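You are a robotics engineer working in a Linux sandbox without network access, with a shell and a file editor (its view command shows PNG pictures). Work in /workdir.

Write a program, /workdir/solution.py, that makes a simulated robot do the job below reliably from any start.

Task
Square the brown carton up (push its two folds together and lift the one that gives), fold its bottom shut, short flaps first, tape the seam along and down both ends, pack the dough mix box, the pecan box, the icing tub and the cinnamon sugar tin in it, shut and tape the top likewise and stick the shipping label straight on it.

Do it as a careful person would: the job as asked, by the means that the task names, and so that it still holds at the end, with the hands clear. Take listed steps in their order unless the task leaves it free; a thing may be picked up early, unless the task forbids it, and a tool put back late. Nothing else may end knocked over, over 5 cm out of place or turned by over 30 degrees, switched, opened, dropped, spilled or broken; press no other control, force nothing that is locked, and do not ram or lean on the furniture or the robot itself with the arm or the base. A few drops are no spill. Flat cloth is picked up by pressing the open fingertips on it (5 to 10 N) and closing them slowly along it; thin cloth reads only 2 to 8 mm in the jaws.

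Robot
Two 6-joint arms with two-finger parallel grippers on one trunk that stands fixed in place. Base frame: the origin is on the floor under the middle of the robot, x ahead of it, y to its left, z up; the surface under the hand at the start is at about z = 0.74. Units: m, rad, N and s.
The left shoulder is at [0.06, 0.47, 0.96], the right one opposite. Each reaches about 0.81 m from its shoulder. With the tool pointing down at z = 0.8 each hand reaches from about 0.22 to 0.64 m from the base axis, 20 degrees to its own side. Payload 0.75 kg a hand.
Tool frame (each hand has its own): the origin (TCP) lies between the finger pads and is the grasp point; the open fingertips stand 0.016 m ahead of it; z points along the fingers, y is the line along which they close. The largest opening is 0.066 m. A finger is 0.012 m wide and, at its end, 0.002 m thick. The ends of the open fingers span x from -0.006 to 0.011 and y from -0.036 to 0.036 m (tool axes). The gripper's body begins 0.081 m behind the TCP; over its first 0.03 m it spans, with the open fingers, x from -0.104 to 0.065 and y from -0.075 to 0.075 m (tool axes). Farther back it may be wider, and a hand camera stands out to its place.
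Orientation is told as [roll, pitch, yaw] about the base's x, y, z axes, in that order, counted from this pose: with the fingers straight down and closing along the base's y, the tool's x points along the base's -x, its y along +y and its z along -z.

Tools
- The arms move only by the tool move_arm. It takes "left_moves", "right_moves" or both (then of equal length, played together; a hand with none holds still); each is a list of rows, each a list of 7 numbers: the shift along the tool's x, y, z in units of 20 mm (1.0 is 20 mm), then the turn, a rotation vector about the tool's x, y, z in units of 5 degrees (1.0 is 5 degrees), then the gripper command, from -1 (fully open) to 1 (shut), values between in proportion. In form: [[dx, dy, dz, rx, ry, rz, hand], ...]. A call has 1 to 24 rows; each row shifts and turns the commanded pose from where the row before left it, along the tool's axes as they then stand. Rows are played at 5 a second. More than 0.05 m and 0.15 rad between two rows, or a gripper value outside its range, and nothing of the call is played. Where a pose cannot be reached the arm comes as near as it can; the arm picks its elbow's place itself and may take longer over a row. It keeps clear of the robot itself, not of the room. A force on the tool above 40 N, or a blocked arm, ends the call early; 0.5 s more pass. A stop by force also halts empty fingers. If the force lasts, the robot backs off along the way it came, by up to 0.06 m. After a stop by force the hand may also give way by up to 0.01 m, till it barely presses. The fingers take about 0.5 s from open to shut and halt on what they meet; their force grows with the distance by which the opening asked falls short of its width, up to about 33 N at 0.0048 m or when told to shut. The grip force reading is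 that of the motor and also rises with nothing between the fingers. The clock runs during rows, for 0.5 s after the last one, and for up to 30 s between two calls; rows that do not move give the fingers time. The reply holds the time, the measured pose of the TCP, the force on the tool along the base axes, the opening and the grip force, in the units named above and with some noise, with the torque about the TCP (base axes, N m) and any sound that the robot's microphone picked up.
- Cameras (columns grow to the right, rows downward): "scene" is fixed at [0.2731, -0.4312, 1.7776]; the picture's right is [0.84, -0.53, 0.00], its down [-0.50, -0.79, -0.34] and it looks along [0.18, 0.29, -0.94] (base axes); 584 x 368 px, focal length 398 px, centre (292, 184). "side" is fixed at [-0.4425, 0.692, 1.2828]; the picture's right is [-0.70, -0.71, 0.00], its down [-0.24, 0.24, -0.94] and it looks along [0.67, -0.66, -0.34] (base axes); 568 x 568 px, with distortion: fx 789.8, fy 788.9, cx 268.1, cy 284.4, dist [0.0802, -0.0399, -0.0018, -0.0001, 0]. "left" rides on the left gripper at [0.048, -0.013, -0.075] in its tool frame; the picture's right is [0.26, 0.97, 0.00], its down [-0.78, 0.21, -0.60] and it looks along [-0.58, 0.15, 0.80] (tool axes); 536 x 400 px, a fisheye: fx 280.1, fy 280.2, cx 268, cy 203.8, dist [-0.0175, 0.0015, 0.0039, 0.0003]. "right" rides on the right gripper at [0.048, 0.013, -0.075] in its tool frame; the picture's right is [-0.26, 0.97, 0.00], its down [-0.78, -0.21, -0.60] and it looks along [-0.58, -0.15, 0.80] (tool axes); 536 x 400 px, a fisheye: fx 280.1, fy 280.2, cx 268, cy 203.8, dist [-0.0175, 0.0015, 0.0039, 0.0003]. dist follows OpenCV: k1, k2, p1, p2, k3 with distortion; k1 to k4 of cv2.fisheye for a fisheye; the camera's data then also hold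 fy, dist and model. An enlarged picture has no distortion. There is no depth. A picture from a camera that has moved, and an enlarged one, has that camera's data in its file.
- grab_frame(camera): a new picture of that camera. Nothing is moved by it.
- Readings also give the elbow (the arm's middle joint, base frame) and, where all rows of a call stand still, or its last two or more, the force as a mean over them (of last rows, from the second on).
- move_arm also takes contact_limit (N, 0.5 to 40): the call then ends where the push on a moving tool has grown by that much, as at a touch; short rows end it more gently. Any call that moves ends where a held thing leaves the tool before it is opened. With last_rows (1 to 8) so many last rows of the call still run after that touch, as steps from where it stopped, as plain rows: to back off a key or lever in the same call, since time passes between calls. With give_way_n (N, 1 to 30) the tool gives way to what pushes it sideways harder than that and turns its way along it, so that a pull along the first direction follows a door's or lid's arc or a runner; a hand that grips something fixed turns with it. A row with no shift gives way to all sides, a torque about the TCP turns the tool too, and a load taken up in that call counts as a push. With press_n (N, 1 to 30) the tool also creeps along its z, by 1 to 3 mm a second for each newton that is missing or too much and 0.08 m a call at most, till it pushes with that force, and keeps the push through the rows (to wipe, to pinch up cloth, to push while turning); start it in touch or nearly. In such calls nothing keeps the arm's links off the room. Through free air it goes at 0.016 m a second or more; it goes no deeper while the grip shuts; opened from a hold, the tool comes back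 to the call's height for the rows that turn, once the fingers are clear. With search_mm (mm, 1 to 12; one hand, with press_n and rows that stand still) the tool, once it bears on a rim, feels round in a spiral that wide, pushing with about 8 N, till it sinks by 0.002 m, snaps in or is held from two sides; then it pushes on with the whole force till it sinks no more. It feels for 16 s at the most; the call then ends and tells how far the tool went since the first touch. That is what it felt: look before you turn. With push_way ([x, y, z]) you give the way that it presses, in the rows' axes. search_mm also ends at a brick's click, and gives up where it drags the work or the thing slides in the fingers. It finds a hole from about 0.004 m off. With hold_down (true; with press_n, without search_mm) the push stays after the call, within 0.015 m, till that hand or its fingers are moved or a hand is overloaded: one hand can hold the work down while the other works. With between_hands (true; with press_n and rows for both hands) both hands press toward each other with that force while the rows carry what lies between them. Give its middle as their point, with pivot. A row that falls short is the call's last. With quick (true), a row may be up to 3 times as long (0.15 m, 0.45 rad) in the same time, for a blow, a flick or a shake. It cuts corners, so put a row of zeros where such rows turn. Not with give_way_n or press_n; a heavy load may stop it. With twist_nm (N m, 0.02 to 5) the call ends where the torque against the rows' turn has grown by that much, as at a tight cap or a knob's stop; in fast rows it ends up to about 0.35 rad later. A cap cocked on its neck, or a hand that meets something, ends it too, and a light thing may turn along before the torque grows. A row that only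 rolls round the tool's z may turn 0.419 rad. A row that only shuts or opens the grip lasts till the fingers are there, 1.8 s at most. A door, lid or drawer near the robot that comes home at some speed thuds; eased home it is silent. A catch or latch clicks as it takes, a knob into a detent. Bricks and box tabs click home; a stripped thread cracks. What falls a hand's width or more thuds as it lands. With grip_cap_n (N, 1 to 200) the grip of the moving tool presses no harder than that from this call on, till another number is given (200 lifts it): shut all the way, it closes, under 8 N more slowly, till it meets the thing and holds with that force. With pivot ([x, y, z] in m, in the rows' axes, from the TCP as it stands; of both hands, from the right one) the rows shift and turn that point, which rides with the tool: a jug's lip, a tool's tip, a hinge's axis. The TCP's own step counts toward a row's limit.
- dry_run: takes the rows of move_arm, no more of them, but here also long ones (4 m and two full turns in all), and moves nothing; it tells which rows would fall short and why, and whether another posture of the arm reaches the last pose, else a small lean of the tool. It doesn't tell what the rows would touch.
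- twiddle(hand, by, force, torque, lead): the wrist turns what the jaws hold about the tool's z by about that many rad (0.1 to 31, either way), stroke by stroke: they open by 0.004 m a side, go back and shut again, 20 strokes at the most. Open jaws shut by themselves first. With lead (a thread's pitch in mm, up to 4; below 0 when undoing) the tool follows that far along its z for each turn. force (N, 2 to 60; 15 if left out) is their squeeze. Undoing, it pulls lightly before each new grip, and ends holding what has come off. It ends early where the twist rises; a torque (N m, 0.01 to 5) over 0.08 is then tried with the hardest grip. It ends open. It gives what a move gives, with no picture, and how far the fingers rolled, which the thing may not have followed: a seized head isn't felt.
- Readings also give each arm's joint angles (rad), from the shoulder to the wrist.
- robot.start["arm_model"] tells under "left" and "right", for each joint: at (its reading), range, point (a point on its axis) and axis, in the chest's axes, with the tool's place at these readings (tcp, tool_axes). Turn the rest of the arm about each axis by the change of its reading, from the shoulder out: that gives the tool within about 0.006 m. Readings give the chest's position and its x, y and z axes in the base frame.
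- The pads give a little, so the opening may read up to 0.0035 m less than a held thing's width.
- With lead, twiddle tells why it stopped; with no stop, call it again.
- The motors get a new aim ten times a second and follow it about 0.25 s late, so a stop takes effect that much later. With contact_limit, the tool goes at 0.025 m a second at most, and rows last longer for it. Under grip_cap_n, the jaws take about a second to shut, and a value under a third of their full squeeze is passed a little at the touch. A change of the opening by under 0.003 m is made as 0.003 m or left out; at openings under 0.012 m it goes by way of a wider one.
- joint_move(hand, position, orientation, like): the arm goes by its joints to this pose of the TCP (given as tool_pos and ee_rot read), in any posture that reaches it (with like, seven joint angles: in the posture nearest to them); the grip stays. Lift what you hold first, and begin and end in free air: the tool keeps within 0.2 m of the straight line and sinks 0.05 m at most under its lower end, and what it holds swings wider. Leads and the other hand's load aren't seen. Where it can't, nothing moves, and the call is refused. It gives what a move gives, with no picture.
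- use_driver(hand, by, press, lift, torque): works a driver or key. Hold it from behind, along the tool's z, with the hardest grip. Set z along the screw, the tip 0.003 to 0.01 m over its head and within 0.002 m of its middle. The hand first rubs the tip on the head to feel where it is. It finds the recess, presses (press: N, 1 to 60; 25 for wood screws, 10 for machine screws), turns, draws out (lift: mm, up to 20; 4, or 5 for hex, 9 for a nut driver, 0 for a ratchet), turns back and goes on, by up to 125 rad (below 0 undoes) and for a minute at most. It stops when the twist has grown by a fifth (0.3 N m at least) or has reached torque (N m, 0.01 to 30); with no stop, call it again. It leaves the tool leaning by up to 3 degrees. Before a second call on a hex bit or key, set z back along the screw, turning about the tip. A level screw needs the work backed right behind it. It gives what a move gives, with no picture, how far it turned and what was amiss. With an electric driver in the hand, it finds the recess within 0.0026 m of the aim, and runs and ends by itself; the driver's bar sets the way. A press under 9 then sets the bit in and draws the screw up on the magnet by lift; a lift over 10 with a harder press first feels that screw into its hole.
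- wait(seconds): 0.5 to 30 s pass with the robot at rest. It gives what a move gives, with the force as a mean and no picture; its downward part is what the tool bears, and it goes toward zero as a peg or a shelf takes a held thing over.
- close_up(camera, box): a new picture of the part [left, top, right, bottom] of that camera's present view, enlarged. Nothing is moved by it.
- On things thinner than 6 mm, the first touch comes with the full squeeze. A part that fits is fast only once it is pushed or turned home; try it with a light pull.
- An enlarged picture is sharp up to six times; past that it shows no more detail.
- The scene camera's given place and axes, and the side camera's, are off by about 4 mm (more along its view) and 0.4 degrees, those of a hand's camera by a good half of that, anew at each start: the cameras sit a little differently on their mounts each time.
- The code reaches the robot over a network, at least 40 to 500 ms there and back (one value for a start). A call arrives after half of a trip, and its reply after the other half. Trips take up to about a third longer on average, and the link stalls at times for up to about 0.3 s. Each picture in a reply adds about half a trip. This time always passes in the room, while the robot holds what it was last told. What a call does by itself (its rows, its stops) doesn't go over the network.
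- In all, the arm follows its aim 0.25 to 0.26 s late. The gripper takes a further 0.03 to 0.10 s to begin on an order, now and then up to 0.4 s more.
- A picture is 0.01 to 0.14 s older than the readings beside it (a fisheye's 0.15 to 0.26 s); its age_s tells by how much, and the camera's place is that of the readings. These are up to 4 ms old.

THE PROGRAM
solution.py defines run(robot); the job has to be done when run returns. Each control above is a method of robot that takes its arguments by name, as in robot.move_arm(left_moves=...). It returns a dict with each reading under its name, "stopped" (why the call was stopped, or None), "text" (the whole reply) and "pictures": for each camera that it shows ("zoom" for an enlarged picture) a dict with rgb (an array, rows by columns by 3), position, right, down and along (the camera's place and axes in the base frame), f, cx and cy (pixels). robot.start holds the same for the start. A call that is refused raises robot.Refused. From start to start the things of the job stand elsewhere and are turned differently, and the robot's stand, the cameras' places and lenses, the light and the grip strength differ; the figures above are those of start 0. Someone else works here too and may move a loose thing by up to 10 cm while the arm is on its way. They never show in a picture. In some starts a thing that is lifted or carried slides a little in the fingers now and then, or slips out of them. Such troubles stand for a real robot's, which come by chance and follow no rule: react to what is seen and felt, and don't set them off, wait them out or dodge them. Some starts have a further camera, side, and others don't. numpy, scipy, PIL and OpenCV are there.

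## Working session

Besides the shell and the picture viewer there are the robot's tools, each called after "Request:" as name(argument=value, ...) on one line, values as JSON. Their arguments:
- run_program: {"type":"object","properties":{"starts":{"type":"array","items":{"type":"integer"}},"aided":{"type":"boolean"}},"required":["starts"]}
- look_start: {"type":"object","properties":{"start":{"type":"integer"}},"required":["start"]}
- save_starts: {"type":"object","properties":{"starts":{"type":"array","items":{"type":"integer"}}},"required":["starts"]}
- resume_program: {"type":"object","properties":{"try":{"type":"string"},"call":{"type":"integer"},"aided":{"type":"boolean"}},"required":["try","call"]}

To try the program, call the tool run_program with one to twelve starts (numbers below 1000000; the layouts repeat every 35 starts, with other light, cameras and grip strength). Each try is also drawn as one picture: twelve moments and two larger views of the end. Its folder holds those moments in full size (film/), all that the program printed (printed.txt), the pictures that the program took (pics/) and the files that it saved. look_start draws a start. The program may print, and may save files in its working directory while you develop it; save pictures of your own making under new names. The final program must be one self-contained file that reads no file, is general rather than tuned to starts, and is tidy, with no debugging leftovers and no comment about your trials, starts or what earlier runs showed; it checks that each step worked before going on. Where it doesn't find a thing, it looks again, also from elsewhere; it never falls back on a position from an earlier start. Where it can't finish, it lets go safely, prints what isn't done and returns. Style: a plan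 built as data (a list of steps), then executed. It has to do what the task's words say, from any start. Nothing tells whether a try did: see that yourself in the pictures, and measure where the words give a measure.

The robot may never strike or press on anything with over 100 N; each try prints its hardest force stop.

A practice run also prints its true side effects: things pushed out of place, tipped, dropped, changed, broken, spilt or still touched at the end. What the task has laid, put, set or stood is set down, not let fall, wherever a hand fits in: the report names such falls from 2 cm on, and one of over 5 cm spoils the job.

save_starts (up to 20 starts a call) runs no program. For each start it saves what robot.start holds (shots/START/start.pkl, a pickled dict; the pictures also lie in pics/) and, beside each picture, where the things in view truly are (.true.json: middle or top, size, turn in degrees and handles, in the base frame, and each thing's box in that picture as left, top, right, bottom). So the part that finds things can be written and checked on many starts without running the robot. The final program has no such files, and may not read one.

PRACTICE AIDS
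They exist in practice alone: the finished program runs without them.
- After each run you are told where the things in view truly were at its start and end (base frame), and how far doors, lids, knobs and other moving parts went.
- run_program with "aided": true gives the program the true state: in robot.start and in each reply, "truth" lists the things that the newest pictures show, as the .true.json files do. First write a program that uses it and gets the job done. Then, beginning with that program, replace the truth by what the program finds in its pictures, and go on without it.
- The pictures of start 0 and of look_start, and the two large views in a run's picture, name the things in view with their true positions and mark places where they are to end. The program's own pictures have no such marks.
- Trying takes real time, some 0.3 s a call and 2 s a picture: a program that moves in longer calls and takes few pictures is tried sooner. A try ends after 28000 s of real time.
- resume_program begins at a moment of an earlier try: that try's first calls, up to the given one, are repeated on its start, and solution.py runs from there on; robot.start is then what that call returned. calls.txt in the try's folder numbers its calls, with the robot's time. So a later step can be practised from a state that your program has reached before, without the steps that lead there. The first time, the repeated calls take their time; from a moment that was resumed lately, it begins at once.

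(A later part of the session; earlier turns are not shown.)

```bash
cd /workdir; sed -n 1,400p src/f_steps.py
```

```text
# The angle opened, the left hand's lean, the part of the carton's shift that is done, the push and the right hand's press.
UNFOLDING = np.array([(14, 24, 0, 22, -1), (24, 34, 0.2, 17, -1), (36, 45, 0.6, 13, -1), (48, 55, 0.9, 10, -1),
                      (60, 55, 1, 8, 2), (75, 55, 1, 5, 6), (90, 55, 1, 5, 13), (104, 55, 1, 5, 20)])
ATTEMPTS = 4
ACROSS = 0, -0.025, 0.025, -0.048, 0.048, -0.09, 0.09
GAPING, FACING = 9, 46
GUN_WEIGHT, GUN_DROOP, GUN_ASIDE = 4, 4, 0.007
PADS = vec(0.004, 0, 0.009)
GUN_GRIP, GUN_ROLLER, GUN_SLANT = vec(-0.040, -0.017, -0.002), vec(0.142, -0.051, 0), 60
GUN_BALLS = np.array([(11, 8, 0, 29), (62, 8, 0, 29), (36, 34, 0, 29), (36, -18, 0, 29), (100, -28, 0, 26),
                      (136, -43, 0, 24), (-90, -17, 0, 17), (-138, -17, 0, 17)]) / 1000


def unfolding(angle):
    return [np.interp(angle, UNFOLDING[:, 0], column) for column in UNFOLDING.T[1:]]


def shifted(shifts, angle):
    """How far the carton is shifted to the right at an angle: while it is flat, while it is low, and while it is high."""
    return shifts[0] + unfolding(angle)[1] * shifts[1] + np.interp(angle, (55, 95), (0, shifts[2]))


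def outer_tip(hand):
    """The fingertip of an open hand that is the farther from the other hand, in the tool's frame."""
    return TIP + vec(0, hand.side * 0.033, 0)


def tip(hand):
    return hand.p + hand.R @ outer_tip(hand)


def gun_grasp(slant):
    """The tool's axes in the tape gun's, for fingers that slant toward the roller."""
    return frame(vec(np.sin(slant * DEG), 0, -np.cos(slant * DEG)), x=vec(1, 0, 0))


class Job:
    """The steps of the job."""

    def __init__(self, robot):
        self.arms = Mover(robot)
        self.left, self.right = self.arms.hands
        self.eyes = Eyes(self.arms)
        self.room, self.park = self.arms.room, self.eyes.park
        self.attempt, self.sleeve, self.box = 0, None, None

    def carry_out(self, steps):
        """Do the steps of one stage; after a mishap, draw back and begin the stage anew. Returns the last mishap, if all fails."""
        for self.attempt in range(ATTEMPTS):
            try:
                if self.attempt:
                    self.withdraw()
                for action, *arguments in steps:
                    action(self, *arguments)
                return None
            except (Unfinished, self.arms.robot.Refused) as error:
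                mishap = error
                failed(error)
        return mishap

    def withdraw(self):
        """Stop pushing, let go of the carton, and draw the empty hands back and up."""
        arms = self.arms
        for hand in arms.hands:
            if hand.width < 0.012:
                hand.carry()
        arms.move(*(Pose(hand.p, hand.R, hand.goal.grip) for hand in arms.hands))
        for hand in arms.hands:
            if hand.weight or hand.p[2] > 1.08:
                continue
            inside = self.box and np.all(np.abs((hand.p - self.box.c) @ self.box.R) < (HALF_WIDE, HALF_LONG, 0.04))
            if hand.width < 0.012 or inside:
                arms.grip(hand, jaw(0.02))
            ends = [hand.goal.but(0.09 * unit(UP - back * hand.R[:, 2])) for back in (1, 3, 0)]
            arms.go(hand, max(ends, key=lambda end: min(0.1, hand.chain.nearest(end.p, end.R, hand.q)[1])), step=0.01)

    def move(self, *arguments, **options):
        stopped = self.arms.move(*arguments, **options)
        if stopped:
            raise Unfinished('a move was stopped: ' + stopped)

    def go(self, hand, way, **options):
        self.move(**{hand.name: way}, **options)

    def approach(self, plan, still):
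        """Take up the first poses of the planned ways; plan anew till a look from there finds the carton unmoved."""
        for last in (False, False, True):
            ways = plan()
            note('approach', *ways)
            self.arms.enter(*ways)
            if last or still():
                return ways

    def lies_still(self):
        if self.eyes.lying(self.sleeve, ()).near(self.sleeve):
            return True
        self.sleeve = self.eyes.lying(self.sleeve, self.arms.hands)
        return False

    def stands_still(self):
        if self.eyes.standing(self.box, ()).near(self.box):
            return True
        self.model(self.eyes.standing(self.box, self.arms.hands), self.box.angles)
        return False

    def survey(self):
        self.eyes.survey()
        foot, facing = self.eyes.places[FLAT.name]
        self.sleeve = Sleeve(foot + 0.085 * heading(facing + 90), facing, 2)
        self.place = max(0.39, self.sleeve.c[0] - 0.08), -0.175

    def pad(self, hand, point, lean, force=0, down=0, yaw=0):
        """The pose in which an open hand's outer fingertip is at a point beside the lying carton, and pushes toward it."""
        u = self.sleeve.u
        R = turn(UP, yaw) @ frame(leaning(hand.side * u, lean), y=u)
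        return holding(point, R, OPEN, -hand.side * force * u - down * UP, outer_tip(hand))

    def on_fold(self, across, angle, shift=0, lean=20, force=0, down=0):
        """The right hand's pose at the fold that rises: its tip in the crease, or under it if the carton gaped already."""
        under = 0.018 * (self.sleeve.angle > GAPING)
        along, up = folds(angle)[2] + under * vec(min(0.36, 1 / np.tan(angle * DEG)), -1)
        return self.pad(self.right, self.sleeve.at(along - shift, up + 0.004 + self.floor[self.right], across), lean, force, down)

    def backstop(self, across, shifts, first, yaw):
        """The left hand's way: down beside the left fold, and along with it while it leans away from the rising wall."""
        def pose(angle, out=0, up=0, force=0, moved=0):
            lean = max(first, unfolding(angle)[0] * (angle > GAPING))
            inward, rise = 0.066 * heading(lean)[:2] * (np.cos(yaw * DEG), 1)
            held_off = max(0, inward - (rise - 0.002) / np.tan(angle * DEG) + 0.004 / np.sin(angle * DEG)) * (angle > GAPING)
            point = self.sleeve.at(0.12 + held_off + out - moved, up + self.floor[self.left], across)
            return self.pad(self.left, point, lean, force, 0, yaw)

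        now = max(2, self.sleeve.angle)
        return ([pose(now, 0.012, 0.09), pose(now, 0.012, 0.01), pose(now, 0.008), pose(now, force=4),
                 pose(now, 0, -0.001, 4, shifts[0]), pose(now, 0, -0.001, unfolding(now)[2], shifts[0])]
                + [pose(g, 0, np.interp(g, (14, 24, 48, 60), (0, 0.0035, 0.0035, 0.006)), force, shifted(shifts, g))
                   for g, _, _, force, _ in UNFOLDING if g > now])

    def lifter(self, across, shifts, first):
        """The right hand's way: down beside the right fold, and up along its arc."""
        def pose(out=0, up=0, force=0, moved=0):
            return self.on_fold(across, now, out + moved, first if now <= GAPING else 20, force).but(up * UP)

        now = self.sleeve.angle if self.sleeve.angle > GAPING else (1, 1.7, 0.4)[self.attempt % 3]
        return ([pose(0.012, 0.08), pose(0.012, 0.004), pose(0.009), pose(force=4), pose(force=4, moved=shifts[0]),
                 pose(force=unfolding(now)[2], moved=shifts[0])]
                + [self.on_fold(across, g, shifted(shifts, g), first if g < 20 else 20, force, down)
                   for g, _, _, force, down in UNFOLDING if g > now])

    def plan_unfolding(self):
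        """The best ways for both hands, with the carton shifted clear of the feeder as it opens."""
        arms, sleeve, found, rules = self.arms, self.sleeve, [], dict(ignore=('carton', 'table'), gap=0.01)
        beside = np.concatenate([block.corners() for block in self.room[FEEDER.name]]) - sleeve.c
        needed = max([0, sleeve.c[1] + 0.08] + [0.13 + p[2] - p @ sleeve.u for p in beside if abs(p @ sleeve.v) < 0.15])
        for cost, across, early, middle, more in sorted(choices(ACROSS, (0, 0.015, 0.03), (0, 0.03, 0.06, 0.09), (0, 0.04))):
            shared = across, (early, middle, max(0, needed - early - middle) + more)
            cost += 4 * (early + middle) + 0.5 * (abs(across) > 0.05)
            if found and max(entry[0] for entry in found) > 3.9 - cost:
                continue
            rights = arms.ways(self.right, self.lifter, [(c, *shared, lean) for c, lean in choices((20, 12, 5))], **rules)
            options = [(c, *shared, *own) for c, *own in choices((24, 16, 34, 8, 45, 55), (0, 15, 30, 45))]
            lefts = rights and arms.ways(self.left, self.backstop, options, **rules)
            if lefts:
                found.append((lefts[0].merit + rights[0].merit - cost, lefts[0], rights[0]))
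        if not found:
            raise Unfinished('there is no room for the hands at the folds')
        return max(found, key=lambda entry: entry[0])[1:]

    def unfold(self):
        """Push the two outer folds together, and lift the one that gives till the carton is past square."""
        arms, left, right = self.arms, self.left, self.right
        self.sleeve, self.floor = self.eyes.lying(self.sleeve, self.arms.hands), {left: 0, right: 0}
        ways = self.approach(self.plan_unfolding, self.lies_still)
        flat = self.sleeve.angle <= GAPING
        self.move(*(way.poses[1] for way in ways), step=0.015)
        arms.settle(left, right)
        for hand in arms.hands[:1 + flat]:
            if arms.feel(hand, -UP, 0.024) is None or tip(hand)[2] > TABLE + 0.008:
                raise Unfinished('the table is not felt beside the carton')
            self.floor[hand] = tip(hand)[2] - TABLE
        paths = self.backstop(*ways[0].option), self.lifter(*ways[1].option)
        self.move(*(path[2] for path in paths), step=0.005)
        arms.settle(right, within=0.001)
        self.move(*(path[3:6] for path in paths), step=0.003)
        span = np.linalg.norm(tip(left) - tip(right))
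        for k in range(6, len(paths[0])):
            self.move(*(path[k] for path in paths), step=0.004 if k < 9 else 0.006, spin=1.5)
            if k in (7, 10): see('k%d %.4f' % (k, np.linalg.norm(tip(left) - tip(right)) - span), None)
            if flat and k == 7 and np.linalg.norm(tip(left) - tip(right)) > span - 0.004:
                self.move(*([path[6], path[5], path[4]] for path in paths), step=0.005)
                raise Unfinished('the fold does not give')
        self.across = ways[0].option[0]
        off = (tip(right) - self.on_fold(self.across, UNFOLDING[-1, 0]).p - right.R @ outer_tip(right)) @ self.sleeve.u
        self.sleeve = Sleeve(self.sleeve.at(off), self.sleeve.facing, self.sleeve.angle)
        self.room['carton'] = Sleeve(self.sleeve.c, self.sleeve.facing, 104).walls()

    def overbend(self):
        """Bend the opened carton further and hold it there, so that it springs back to square."""
        left, right, u = self.left, self.right, self.sleeve.u

        def pose(angle, down=0, force=0):
            return self.on_fold(self.across, angle, force=force, down=down)

        self.go(right, pose(UNFOLDING[-1, 0], 28, 2), step=0.004)
        self.go(left, left.goal.but(0.04 * u + 0.1 * UP, push=NO_PUSH), step=0.012)
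        self.park(left)
        self.go(right, [pose(angle, down, 2) for angle, down in ((112, 20), (120, 14), (128, 10), (135, 10))], step=0.005)
        self.arms.wait(10 + 5 * min(self.attempt, 2))
        see('held', None)
        self.go(right, [pose(angle, 4) for angle in (125, 112, 100)] + [pose(90)], step=0.008)
        self.go(right, [pose(90).but(0.025 * UP - 0.01 * u), pose(90).but(0.07 * UP - 0.02 * u)], step=0.008)
        self.sleeve = self.eyes.lying(self.sleeve, self.arms.hands)
        if not 84 < self.sleeve.angle < 100:
            raise Unfinished('the carton is not square')

    def model(self, box, angles=()):
        """Put the standing carton into the room, with what is known of its flaps."""
        self.box = box
        box.angles.update(angles)
        self.room['carton'], self.room['flaps'] = box.walls(), box.flaps()
        return box

    def stand_up(self, facing):
        """Take the lying carton by its uppermost near flap, and stand it on its far end with a given heading."""
        arms, hand = self.arms, self.right
        goal = Carton((*self.place, TABLE + WALL + self.sleeve.beyond), facing)
        self.room['flaps'] = []

        def path(skew, side, aside, first, last):
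            def pose(point, pitch, swung, grip):
                R = turn(UP, swung) @ turn(u, pitch) @ frame(turn(UP, skew) @ v, y=-side * UP)
                return holding(point, R, grip)

            sleeve = self.sleeve
            u, v, (along, up) = sleeve.u, sleeve.v, folds(sleeve.angle)[2:].mean(0)
            edge, end = sleeve.at(along + aside, up + 0.004, -0.098), goal.at(aside, 0.087)
            poses = [pose(edge - 0.06 * v + 0.09 * UP, first, 0, OPEN), pose(edge - 0.055 * v + 0.02 * UP, first, 0, OPEN),
                     pose(edge, first, 0, OPEN), pose(edge + 0.004 * v + 0.02 * UP, first, 0, SHUT)]
            for part, back, height, tilt, pitch, swung in (
                    (0.15, 0, 0.235, 0.3, 42, 0), (0.3, 0, 0.26, 0.6, 60, 0), (0.45, 0, 0.265, 0.8, 80, 0.1),
                    (0.8, 0.05, 0.235, 1, last + 6, 0.7), (1, 0.03, 0.21, 1, last + 3, 1), (1, 0.005, 0.19, 1, last, 1)):
                point = vec(*(edge + (end - edge) * part)[:2], TABLE + height + tilt * sleeve.beyond) - back * goal.v
                poses.append(pose(point, pitch, swung * (facing - sleeve.facing), SHUT))
            clear = poses[-1].but(0.02 * UP, grip=jaw(0.04))
            return poses + [clear, clear.but(0.03 * UP - 0.07 * goal.v)]

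        options = choices((15, 25, 5, -10, 35), (1, -1), (-0.01, -0.04, 0.03), (25, 35), (91, 87, 83, 79))
        way, = self.approach(lambda: [arms.choose(hand, path, options, ignore=('carton',))], self.lies_still)
        self.park(self.left)
        arms.settle(hand, within=0.003)
        self.go(hand, way.poses[1:3], step=0.015)
        self.go(hand, way.poses[3], step=0.005)
        arms.grip(hand, SHUT)
        see('pinch', None)
        self.go(hand, way.poses[4:-2], step=0.012, spin=4)
        see('carried')
        arms.feel(hand, -UP, 0.05)
        arms.grip(hand, jaw(0.04))
        self.go(hand, way.poses[-2:], step=0.015)
        self.model(goal)

    def clamping(self, track, squeeze, options):
        """Ways for two fingertips that take the carton by its end walls, and lead it through places and axes."""
        def fingertip(end):
            def path(lean, away, roll):
                toward = turn(UP, away) @ vec(0, end, 0)
                R = frame(leaning(toward, lean), x=-UP) @ turn(UP, -end * roll)

                def pose(middle, axes, out, push=0):
                    u = end * axes[:, 1]
                    return holding(middle + (HALF_LONG + out) * u, axes @ R, SHUT, -push * u)

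                return ([pose(*track[0], 0.05).but(0.04 * UP), pose(*track[0], 0.025), pose(*track[0], 0)]
                        + [pose(*stop, 0, squeeze) for stop in track]
                        + [pose(*track[-1], 0.02), pose(*track[-1], 0.05).but(0.04 * UP)])
            return path

        return [self.arms.choose(hand, fingertip(hand.side), options, ignore=('carton', 'flaps')) for hand in self.arms.hands]

    def clamp(self, plan):
        ways = self.approach(plan, self.stands_still)
        self.move(*(way.poses[1] for way in ways))
        self.arms.settle(*self.arms.hands)
        self.move(*(way.poses[2:4] for way in ways), step=0.008)
        see('touch', None)
        self.move(*(way.poses[3:-2] for way in ways), step=0.006, spin=3)
        see('led', None)
        self.move(*(way.poses[-2:] for way in ways), step=0.008)

    def sliding(self, box, goal):
        track = [(box.c + (goal.c - box.c) * t - 0.025 * UP, turn(UP, box.facing + (goal.facing - box.facing) * t))
                 for t in np.linspace(0, 1, 5)]
        return self.clamping(track, 5, choices((40, 32, 50), (0, -20, 20, -40), (0, 180)))

    def tipping(self, box):
        lever = vec(-HALF_WIDE - 0.048, 0, WALL + FLAP - 0.03)

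        def stop(angle):
            R = turn(vec(0, 1, 0), angle)
            ahead = max(0, ((R - turn(vec(0, 1, 0), 50)) @ lever)[0])
            middle = box.at(0, -0.048 + ahead, TABLE - box.c[2] + (R @ lever)[2] + 0.003 * (angle > 0))
            return middle, box.R @ turn(vec(0, 1, 0), min(angle, 48))

        return self.clamping([stop(angle) for angle in np.linspace(0, 90, 10)], 12,
                             [(0.01 * abs(away), 97, away, roll) for away in (0, -10, 10) for roll in range(-180, 180, 15)])

    def clearance(self, blocks):
        """How far some blocks keep from the feeder and the gun."""
        corners = np.concatenate([block.corners() for block in blocks])
        points = ((corners[:, None] + corners) / 2).reshape(-1, 3)
        return min(block.distance(points).min() for thing in (FEEDER, GUN) for block in self.room[thing.name])

    def swivel(self):
        """Slide and turn the carton to where both hands reach its ends with level fingers."""
        self.model(self.eyes.standing(self.box, self.arms.hands))
        goals = [Carton(vec(*self.place, self.box.c[2]) + (0.01, aside, 0), 6, self.box.angles.values()) for aside in (0, -0.025, -0.05)]
        goal = max(goals, key=lambda goal: min(0.025, self.clearance(goal.walls() + goal.tipped().walls())))
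        log('   goal', goal.c, self.clearance(goal.walls() + goal.tipped().walls()))
        self.clamp(lambda: self.sliding(self.box, goal))
        self.model(goal)

    def tip_over(self):
        """Lay the carton on its far wall, with its open top toward the robot."""
        self.model(self.eyes.standing(self.box, self.arms.hands))
        self.clamp(lambda: self.tipping(self.box))
        self.sleeve = self.box.tipped()
        self.room['carton'], self.room['flaps'] = self.sleeve.walls(), []
        self.sleeve = self.eyes.lying(self.sleeve, self.arms.hands)

    def fold_short(self):
        """Fold both short flaps in, and wedge the right hand's fingers between their edges to keep them down."""
        arms, left, right, angles = self.arms, self.left, self.right, np.linspace(0, 97, 9)

        def two_tips(lean):
            box = self.box
            R = frame(leaning(box.u, lean), x=box.u)
            ready = holding(box.on(LEFT, min(0, box.angles[LEFT]), 0.066, 0.03), R, OPEN)
            poses = [holding(box.on(LEFT, a, 0.066), R, OPEN) for a in angles]
            return [ready.but(0.03 * UP + 0.01 * box.u), ready] + poses + [poses[-1].but(0.09 * box.u + 0.05 * UP)]

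        def one_pad(lean, tilt):
            box = self.box
            R = frame(turn(box.u, -tilt) @ leaning(-box.u, lean), x=-box.v)
            pad = TIP + vec(0, 0.033 * np.sign(-box.u @ R[:, 1]), 0)
            ready = holding(box.on(RIGHT, min(0, box.angles[RIGHT]), 0.07, 0.02), R, OPEN, offset=pad)
            poses = [holding(box.on(RIGHT, a, 0.07), R, OPEN, offset=pad) for a in angles]
            wedge = holding(box.at(0, -0.005, -0.024), R, OPEN)
            return [ready.but(0.045 * UP), ready] + poses + [wedge.but(0.012 * UP), wedge, wedge.but(-0.14 * R[:, 2])]

        def plan():
            rules = dict(ignore=('flaps',), touch=('carton',))
            return (arms.choose(right, one_pad, choices((8, 14), (12, 18, 6, 24)), **rules),
                    arms.choose(left, two_tips, choices((58, 52, 65, 72)), **rules))

        self.model(self.eyes.standing(self.box, arms.hands))
        wedger, pusher = self.approach(plan, self.stands_still)
        self.move(pusher.poses[1], wedger.poses[1], step=0.015)
        arms.settle(left, right, within=0.003)
        self.move(pusher.poses[2:11], wedger.poses[2:11], step=0.01)
        see('shorts')
        self.go(right, wedger.poses[11:13], step=0.005)
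        self.go(left, pusher.poses[11], step=0.015)
        see('wedged')
        self.model(self.box, {LEFT: 95, RIGHT: 95})

    def fold_long(self):
        """Fold both long flaps over the short ones, and keep them shut with the left hand's two fingertips."""
        arms, left, right = self.arms, self.left, self.right
        box = self.model(self.eyes.standing(self.box, [left]), {LEFT: 95, RIGHT: 95})
        u, v = box.u, box.v

        def pinch(lean, side):
            def pose(angle, back, grip):
                hinge, along, _ = box.flap(FAR, angle)
                z = -along * np.cos(lean * DEG) - u * np.sin(lean * DEG)
                return holding(hinge + 0.038 * along + 0.072 * u - back * z, frame(z, x=-side * u), grip)

            now = box.angles[FAR]
            return ([pose(now, 0.09, jaw(0.05)), pose(now, 0, jaw(0.05))]
                    + [pose(a, 0, SHUT) for a in (*np.linspace(now, 64, 5)[1:], 52, 40)] + [pose(40, 0.09, jaw(0.03))])

        def finger(lean, away):
            def pose(angle, along=0.07, off=0.003):
                return holding(box.on(NEAR, angle, 0.062, off) + along * u, R, SHUT)

            toward, now = heading(box.facing + away), min(0, box.angles[NEAR])
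            R = frame(leaning(toward, lean), x=toward)
            return ([pose(now, off=0.03).but(0.05 * UP), pose(now, off=0.03)] + [pose(a) for a in (now, 15, 30, 45, 60, 75, 88)]
                    + [pose(88, -0.04), pose(90, -0.04, 0.08)])

        def straddle(lean, along):
            R = frame(leaning(u, lean), x=u)
            return [holding(box.at(along, across, up), R, OPEN)
                    for across, up in ((0.035, 0.095), (0.032, 0.055), (0.012, 0.038), (0, 0.02), (0, 0.002))]

        rules = dict(ignore=('flaps',), touch=('carton',), gap=0.01)
        bender = arms.choose(left, pinch, choices((52, 58, 46, 64, 70), (1, -1)), **rules)
        closer = arms.choose(right, finger, choices((35, 28, 45), (210, 230, 190)), **rules)
```

```bash
cd /workdir; sed -n 401,720p src/f_steps.py; cat src/g_plan.py
```

```text
        holder = arms.choose(left, straddle, choices((50, 56, 44), (0.045, 0.06)), **rules)
        note('S3', bender, closer, holder)
        arms.enter(bender)
        arms.settle(left, within=0.003)
        self.go(left, bender.poses[1], step=0.015)
        arms.grip(left, SHUT)
        see('pinch')
        self.go(left, bender.poses[2:6], spin=4)
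        see('bent')
        arms.grip(right, SHUT)
        self.go(right, right.goal.but(-0.14 * right.goal.R[:, 2]), step=0.012)
        self.model(box, {FAR: 60})
        arms.enter(closer)
        self.go(right, closer.poses[1], step=0.015)
        self.move([bender.poses[k].but(push=-force * v) for k, force in zip((5, 5, 5, 5, 6, 7, 7), (0, 3, 4, 3, 1.5, 0, 0))],
                  closer.poses[2:9], step=0.01, spin=4)
        see('near')
        self.go(right, closer.poses[9], step=0.015)
        self.go(right, closer.poses[9].but(-0.006 * UP, push=-12 * UP), step=0.005)
        arms.grip(left, jaw(0.03))
        self.go(left, bender.poses[8], step=0.015)
        self.model(box, {NEAR: 90, FAR: 35})
        see('released')
        arms.enter(holder)
        self.go(left, holder.poses[1:], step=0.01)
        self.go(left, holder.poses[-1].but(-0.008 * UP, push=-14 * UP), step=0.005)
        self.go(right, [closer.poses[9], closer.poses[10]], step=0.015)
        self.model(box, dict.fromkeys(SIDES, 90))
        see('held')
        self.model(self.eyes.standing(box, [right]))

    def splay(self):
        """Bend both long flaps outward: the right hand pinches the near one, and the left pushes the far one against it."""
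        arms, left, right, angles = self.arms, self.left, self.right, (-12, -24, -36, -46, -54, -40, -25)

        def one_tip(lean, away, side):
            def pose(angle, off=-0.004, force=0):
                return holding(box.on(FAR, angle, 0.064, off) + 0.04 * box.u, R, SHUT, force * box.flap(FAR, angle)[2])

            box = self.box
            toward = heading(box.facing + 90 + away)
            R = frame(leaning(toward, lean), x=side * toward)
            return ([pose(0, -0.035).but(0.06 * UP), pose(0, -0.035), pose(0, -0.012)]
                    + [pose(a, force=min(7, -0.3 * a) * (k < 5)) for k, a in enumerate(angles)] + [pose(-10).but(0.07 * UP)])

        def pinch(side, lean):
            def pose(angle, back, grip):
                hinge, along, _ = box.flap(NEAR, angle)
                z = -along * np.cos(lean * DEG) + box.u * np.sin(lean * DEG)
                return holding(hinge + 0.045 * along + 0.04 * box.u - back * z, frame(z, x=side * box.u), grip)

            box, now = self.box, self.box.angles[NEAR]
            return ([pose(now, 0.09, jaw(0.05)), pose(now, 0.05, jaw(0.05)), pose(now, 0, jaw(0.05))]
                    + [pose(min(a, now), 0, SHUT) for a in angles] + [pose(-25, 0.09, jaw(0.03))])

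        def plan():
            rules = dict(touch=('carton', 'flaps'), gap=0.01)
            return arms.pair(arms.ways(left, one_tip, choices((45, 52, 60), (0, 15, 30), (1, -1)), **rules),
                             arms.ways(right, pinch, choices((1, -1), (10, 20, 0, 30)), **rules))

        self.model(self.eyes.standing(self.box, arms.hands))
        ways = self.approach(plan, self.stands_still)
        self.move(*(way.poses[1:3] for way in ways), step=0.012)
        arms.grip(right, SHUT)
        see('in')
        self.move(*(way.poses[3:8] for way in ways), step=0.006, spin=3)
        see('wide')
        self.move(*(way.poses[8:10] for way in ways), step=0.01)
        arms.grip(right, jaw(0.03))
        self.move(*(way.poses[10] for way in ways), step=0.015)
        self.model(self.box, {FAR: -25, NEAR: -25})
        box = self.model(self.eyes.standing(self.box, arms.hands))
        if max(box.angles[FAR], box.angles[NEAR]) > -12:
            raise Unfinished('the long flaps do not stay spread')

    def reach_for(self, hand, thing, plan):
        """Hover over a thing and look again, till it is still where it was seen last. Returns the way down to it."""
        way, moved = plan(*self.eyes.places[thing.name]), np.inf
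        for _ in range(5):
            self.arms.enter(way)
            if moved < 0.012:
                self.arms.settle(hand, within=0.003)
                return way
            before = self.eyes.places[thing.name][0]
            foot, facing = self.eyes.again(thing, hand)
            way, moved = plan(foot, facing), np.linalg.norm(foot - before)
            if moved > 0.004: log('   MOVED', thing.name, foot - before)
        raise Unfinished('the %s does not stay in its place' % thing.name)

    def check_grip(self, hand, thing, width):
        if not -0.008 < hand.width - width < 0.005:
            raise Unfinished('the %s is not in the %s hand' % (thing.name, hand.name))

    def pick(self, hand, good, leans):
        """Take one of the goods from where it stands. Returns the tool's axes in the good's frame."""
        arms, height = self.arms, good.size[2] - 0.02

        def grasp(lean):
            return frame(leaning(vec(1, 0, 0), lean), x=vec(1, 0, 0))

        def plan(foot, facing):
            def path(lean, yaw):
                down = holding(foot + height * UP, turn(UP, facing + yaw) @ grasp(lean), OPEN)
                return [down.but(-0.08 * down.R[:, 2]), down.but(-0.03 * down.R[:, 2]), down, down.but(0.09 * UP, grip=SHUT)]

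            yaws = range(0, 360, 30 if good.round else 180)
            return arms.choose(hand, path, [(0.06 * k, lean, yaw) for k, lean in enumerate(leans) for yaw in yaws],
                               touch=(good.name,), ignore=('carton',) if self.box is None else (), gap=0.01)

        way = self.reach_for(hand, good, plan)
        self.go(hand, way.poses[1], step=0.012)
        arms.settle(hand)
        self.go(hand, way.poses[2], step=0.008)
        arms.play({hand: [hand.goal.but(grip=SHUT)] * 7}, grip_cap_n=20)
        self.check_grip(hand, good, good.size[1])
        del self.room[good.name]
        R = grasp(way.option[0])
        sole = TIP - height * UP @ R
        spots = [vec(x, 0, z) for x in np.linspace(-0.5, 0.5, 3) * (good.size[0] - good.size[1]) for z in (0.026, good.size[2] - 0.024)]
        hand.carry(np.array([(*(sole + spot @ R), good.size[1] / 2) for spot in spots]), good.weight, sole)
        self.go(hand, way.poses[3], step=0.012)
        self.check_grip(hand, good, good.size[1])
        return R

    def put(self, way, good):
        """Go down a way with one of the goods till it stands, let go, and go back up."""
        arms, hand = self.arms, way.hand
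        arms.settle(hand, within=0.003)
        self.go(hand, way.poses[1:], step=0.01)
        self.check_grip(hand, good, good.size[1])
        if arms.feel(hand, -UP, 0.04) is None:
            raise Unfinished('the %s finds nothing to stand on' % good.name)
        hand.carry()
        arms.grip(hand, jaw(good.size[1] + 0.012), grip_cap_n=200)
        self.go(hand, [pose.but(grip=hand.goal.grip) for pose in way.poses[-2::-1]], step=0.015)
        arms.grip(hand, OPEN)

    def relay(self, good):
        """Set one of the goods on the deck, out of the carton's way and within the right hand's reach."""
        left = self.left
        if self.eyes.places[good.name][0][2] == DECK:
            return
        grasp = self.pick(left, good, (15, -15, 25, -25, 35, -35, 45, -45))

        def path(yaw):
            down = holding(good.waiting + 0.012 * UP, turn(UP, yaw) @ grasp, SHUT, offset=left.point)
            return [down.but(0.09 * UP), down.but(0.04 * UP), down]

        way = self.arms.choose(left, path, [(0, yaw) for yaw in range(0, 360, 30)], touch=('stand',), width=good.size[1])
        self.arms.enter(way)
        self.put(way, good)
        self.eyes.note(good, good.waiting, way.option[0])

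    def pack(self, good):
        """Set one of the goods into its quarter of the carton, tilted so that the hand keeps to the middle."""
        hand, (along, across) = self.right, good.berth
        self.park(self.left)
        grasp = self.pick(hand, good, (-12,))

        def path(tilt):
            def pose(part, height):
                R = turn(box.u, -np.sign(across) * tilt * part) @ turn(UP, box.facing + 90 * np.sign(along)) @ grasp
                return holding(box.at(along * (0.6 + 0.4 * part), across * part, height - WALL), R, SHUT, offset=hand.point)

            box = self.box
            return [pose(0.3, WALL + FLAP + 0.03), pose(0.5, 0.14), pose(1, 0.09), pose(1, 0.026)]

        def plan():
            return [self.arms.choose(hand, path, choices((12, 15, 9)), touch=('carton',), gap=0.005, width=good.size[1])]

        self.put(*self.approach(plan, self.stands_still), good)
        see('packed', 'scene')

    def fetch_gun(self):
        """Take the tape gun by its handle, and let it swing in the fingers till it hangs against its stop."""
        arms, hand = self.arms, self.right

        def plan(foot, facing):
            def path(skew, roll, slant):
                R = turn(UP, facing + skew) @ turn(vec(1, 0, 0), roll) @ gun_grasp(slant)
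                grasp = holding(foot + turn(UP, facing) @ GUN_GRIP + 0.029 * UP, R, jaw(0.05), offset=PADS)
                return [grasp.but(0.09 * UP, grip=OPEN), grasp.but(0.05 * UP), grasp, grasp.but(0.04 * UP, grip=SHUT),
                        grasp.but(0.16 * UP, grip=SHUT)]

            return arms.choose(hand, path, choices((0, -7, 7, -14, 14), (0, -6, 6), (15, 5)), touch=('table', GUN.name), gap=0.01)

        way = self.gun_way = self.reach_for(hand, GUN, plan)
        note('gun', way)
        self.go(hand, way.poses[1:3], step=0.01)
        arms.settle(hand)
        arms.play({hand: [hand.goal.but(grip=SHUT)] * 6})
        self.check_grip(hand, GUN, 0.023)
        self.go(hand, way.poses[3:], step=0.012)
        del self.room[GUN.name]
        self.carry_gun()
        self.go(hand, hand.goal.but(0.14 * UP, R=hand.goal.R @ turn(vec(0, 1, 0), 35)))
        arms.play({hand: [hand.goal] * 10}, grip_cap_n=14)
        arms.grip(hand, SHUT, grip_cap_n=200)
        self.check_grip(hand, GUN, 0.023)
        see('gun', P=hand.p)

    def carry_gun(self):
        grasp = gun_grasp(GUN_SLANT)
        self.right.carry(np.column_stack([(GUN_BALLS[:, :3] - GUN_GRIP) @ grasp + PADS, GUN_BALLS[:, 3]]), GUN_WEIGHT,
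                         (GUN_ROLLER - GUN_GRIP) @ grasp + PADS)

    def tape(self):
        """Hold the long flaps shut, and run the gun up one end, along the seam and down the other end."""
        arms, left, right = self.arms, self.left, self.right
        box = self.box
        u, v, end, shift = box.u, box.v, HALF_LONG + 0.014, GUN_ASIDE * box.v
        idle, asides = [], [0.011, -0.022, 0.033, -0.044, 0.022]

        def fingertip(lean, away):
            toward = heading(box.facing + away)
            R = frame(leaning(toward, lean), x=toward)
            return [holding(box.at(0.06, 0.064, up), R, SHUT) for up in (0.04, -0.002)]

        def roller(along, up, tilt, push=NO_PUSH):
            R = turn(u, -GUN_DROOP) @ frame(-v, x=turn(v, tilt) @ -UP) @ gun_grasp(GUN_SLANT)
            return holding(box.at(along, 0, up) + shift, R, SHUT, push, right.point)

        def on_top(along):
            return along, 0.014, np.interp(along, (-end, -0.04, 0.08), (first, middle, -30))

        def stroke(*tilts):
            nonlocal first, middle, last
            first, middle, last = tilts
            return ([roller(-end - 0.005, 0.028, first), roller(-end - 0.025, 0.01, first), roller(-end - 0.025, -0.038, first),
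                     roller(-end + 0.02, -0.038, first)] + [roller(*on_top(a)) for a in np.linspace(-0.11, end + 0.015, 7)]
                    + [roller(end, 0, last), roller(end - 0.02, -0.045, last), roller(end + 0.03, -0.045, last + 15),
                       roller(end + 0.06, 0.05, last + 25)])

        def press(station, push, follow=0.8):
            """Press the roller on at a station, and let the track follow the surface. Tells whether tape was drawn."""
            arms.heard = ''
            self.go(right, roller(*station, push), step=0.006, spin=3)
            shift[:] -= follow * unit(push) * (unit(push) @ right.lag()) if follow else 0
            drawn = arms.heard.count('rip')
            tell('%.3f %.3f' % station[:2])
            return drawn

        def lay(stations, push, enough=np.inf):
            """Roll along stations; where no tape is drawn for a while, go back and try beside the track."""
            while stations:
                idle.append(stations.pop(0))
                if press(idle[-1], push):
                    idle[:-1], enough = [], enough - 1
                elif len(idle) > 3 and enough > 0:
                    if not asides:
                        raise Unfinished('the tape does not stick')
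                    self.go(right, right.goal.but(-0.008 * unit(push), push=NO_PUSH), step=0.006)
                    shift[:] += asides.pop(0) * v
                    self.go(right, roller(*idle[0]).but(-0.008 * unit(push)), step=0.01)
                    stations[:0], idle[:] = idle, []

        first = middle = last = 0
        rules = dict(ignore=('flaps', 'carton'))
        bracer = arms.choose(left, fingertip, choices((48, 42, 55), (45, 55, 35, 65)), gap=0.005, **rules)
        runner = arms.choose(right, stroke, choices((-4, -12), (-15, -22), (-70, -62)), width=0.022, **rules)
        note('tape', bracer, runner)
        stroke(*runner.option)
        arms.enter(runner)
        self.go(right, runner.poses[0])
        arms.settle(right)
        self.go(right, runner.poses[1:3], step=0.015)
        self.go(left, left.goal.but(push=-50 * UP - 2 * u))
        reached = arms.feel(right, u, 0.06)
        if reached is None:
            raise Unfinished('the roller does not meet the carton')
        shift += u * (reached - 0.025)
        lay([(-end, -0.038, first)] * 4, 9.5 * u, 1)
        idle.clear()
        lay([(-end, up, first) for up in (-0.029, -0.02, -0.01, 0)], 9.5 * u, 1)
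        press((-end + 0.004, 0.018, first), 4 * u, 0)
        press((-end + 0.016, 0.019, first), NO_PUSH, 0)
        press(on_top(-0.12), -22 * UP)
        idle.clear()
        lay([on_top(along) for along in np.arange(-0.12, -0.03, 0.014)], -22 * UP)
        self.go(left, left.goal.but(0.05 * UP, push=NO_PUSH), step=0.015)
        arms.grip(left, SHUT)
        self.go(left, bracer.poses, step=0.015)
        lay([on_top(along) for along in np.arange(-0.022, 0.07, 0.014)], -22 * UP)
        self.go(left, left.goal.but(push=-50 * UP + 2 * u))
        for along in np.arange(0.07, 0.17, 0.006):
            press(on_top(along), -22 * UP, 0)
            if right.lag()[2] > 0.005:
                break
            shift[2] -= 0.5 * right.lag()[2]
        drawn = sum(press((along, up, tilt), push, 0) for up, tilt, push in (
            (0.008, -40, -10 * UP - 2 * u), (0.004, -50, -4 * UP - 4 * u), (0.002, -60, -7 * u)))
        drawn += sum(press((along, 0.002, last), -9.5 * u) for _ in range(2))
        idle.clear()
        lay([(along, up, last) for up in (0.002, -0.008, -0.018, -0.026)], -9.5 * u, 2 - drawn)
        self.go(right, [roller(along + out, up, tilt) for out, up, tilt in (
            (0.02, -0.026, last), (0.04, -0.026, -50), (0.06, -0.02, -45), (0.07, 0.09, -45))], step=0.012)
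        self.go(left, bracer.poses[0].but(0.05 * UP), step=0.015)
        tell('off')

    def return_gun(self):
        arms, hand, way = self.arms, self.right, self.gun_way
        self.park(self.left)
        arms.travel(hand, way.q[4])
        self.go(hand, way.poses[3], step=0.01)
        self.go(hand, way.poses[2].but(0.003 * UP, grip=SHUT), step=0.005)
        hand.carry()
        arms.grip(hand, jaw(0.05))
        self.go(hand, way.poses[1::-1], step=0.01)
        self.eyes.again(GUN, hand)


PLAN = [('look round', (Job.survey,)),
        *(('set the %s aside' % good.name, (Job.relay, good)) for good in GOODS),
        ('square the carton', (Job.unfold,), (Job.overbend,)),
        ('stand it bottom up', (Job.stand_up, FACING)),
        ('fold the bottom', (Job.fold_short,), (Job.fold_long,)),
        ('fetch the gun', (Job.fetch_gun,)),
        ('tape the bottom', (Job.tape,)),
        ('return the gun', (Job.return_gun,)),
        ('swivel', (Job.swivel,)),
        ('tip over', (Job.tip_over,)),
        ('stand it top up', (Job.stand_up, FACING)),
        ('open the top wide', (Job.splay,)),
        *(('pack the %s' % good.name, (Job.pack, good)) for good in GOODS),
        ('fold the top', (Job.fold_short,), (Job.fold_long,)),
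        ('fetch the gun', (Job.fetch_gun,)),
        ('tape the top', (Job.tape,)),
        ('return the gun', (Job.return_gun,))]
```

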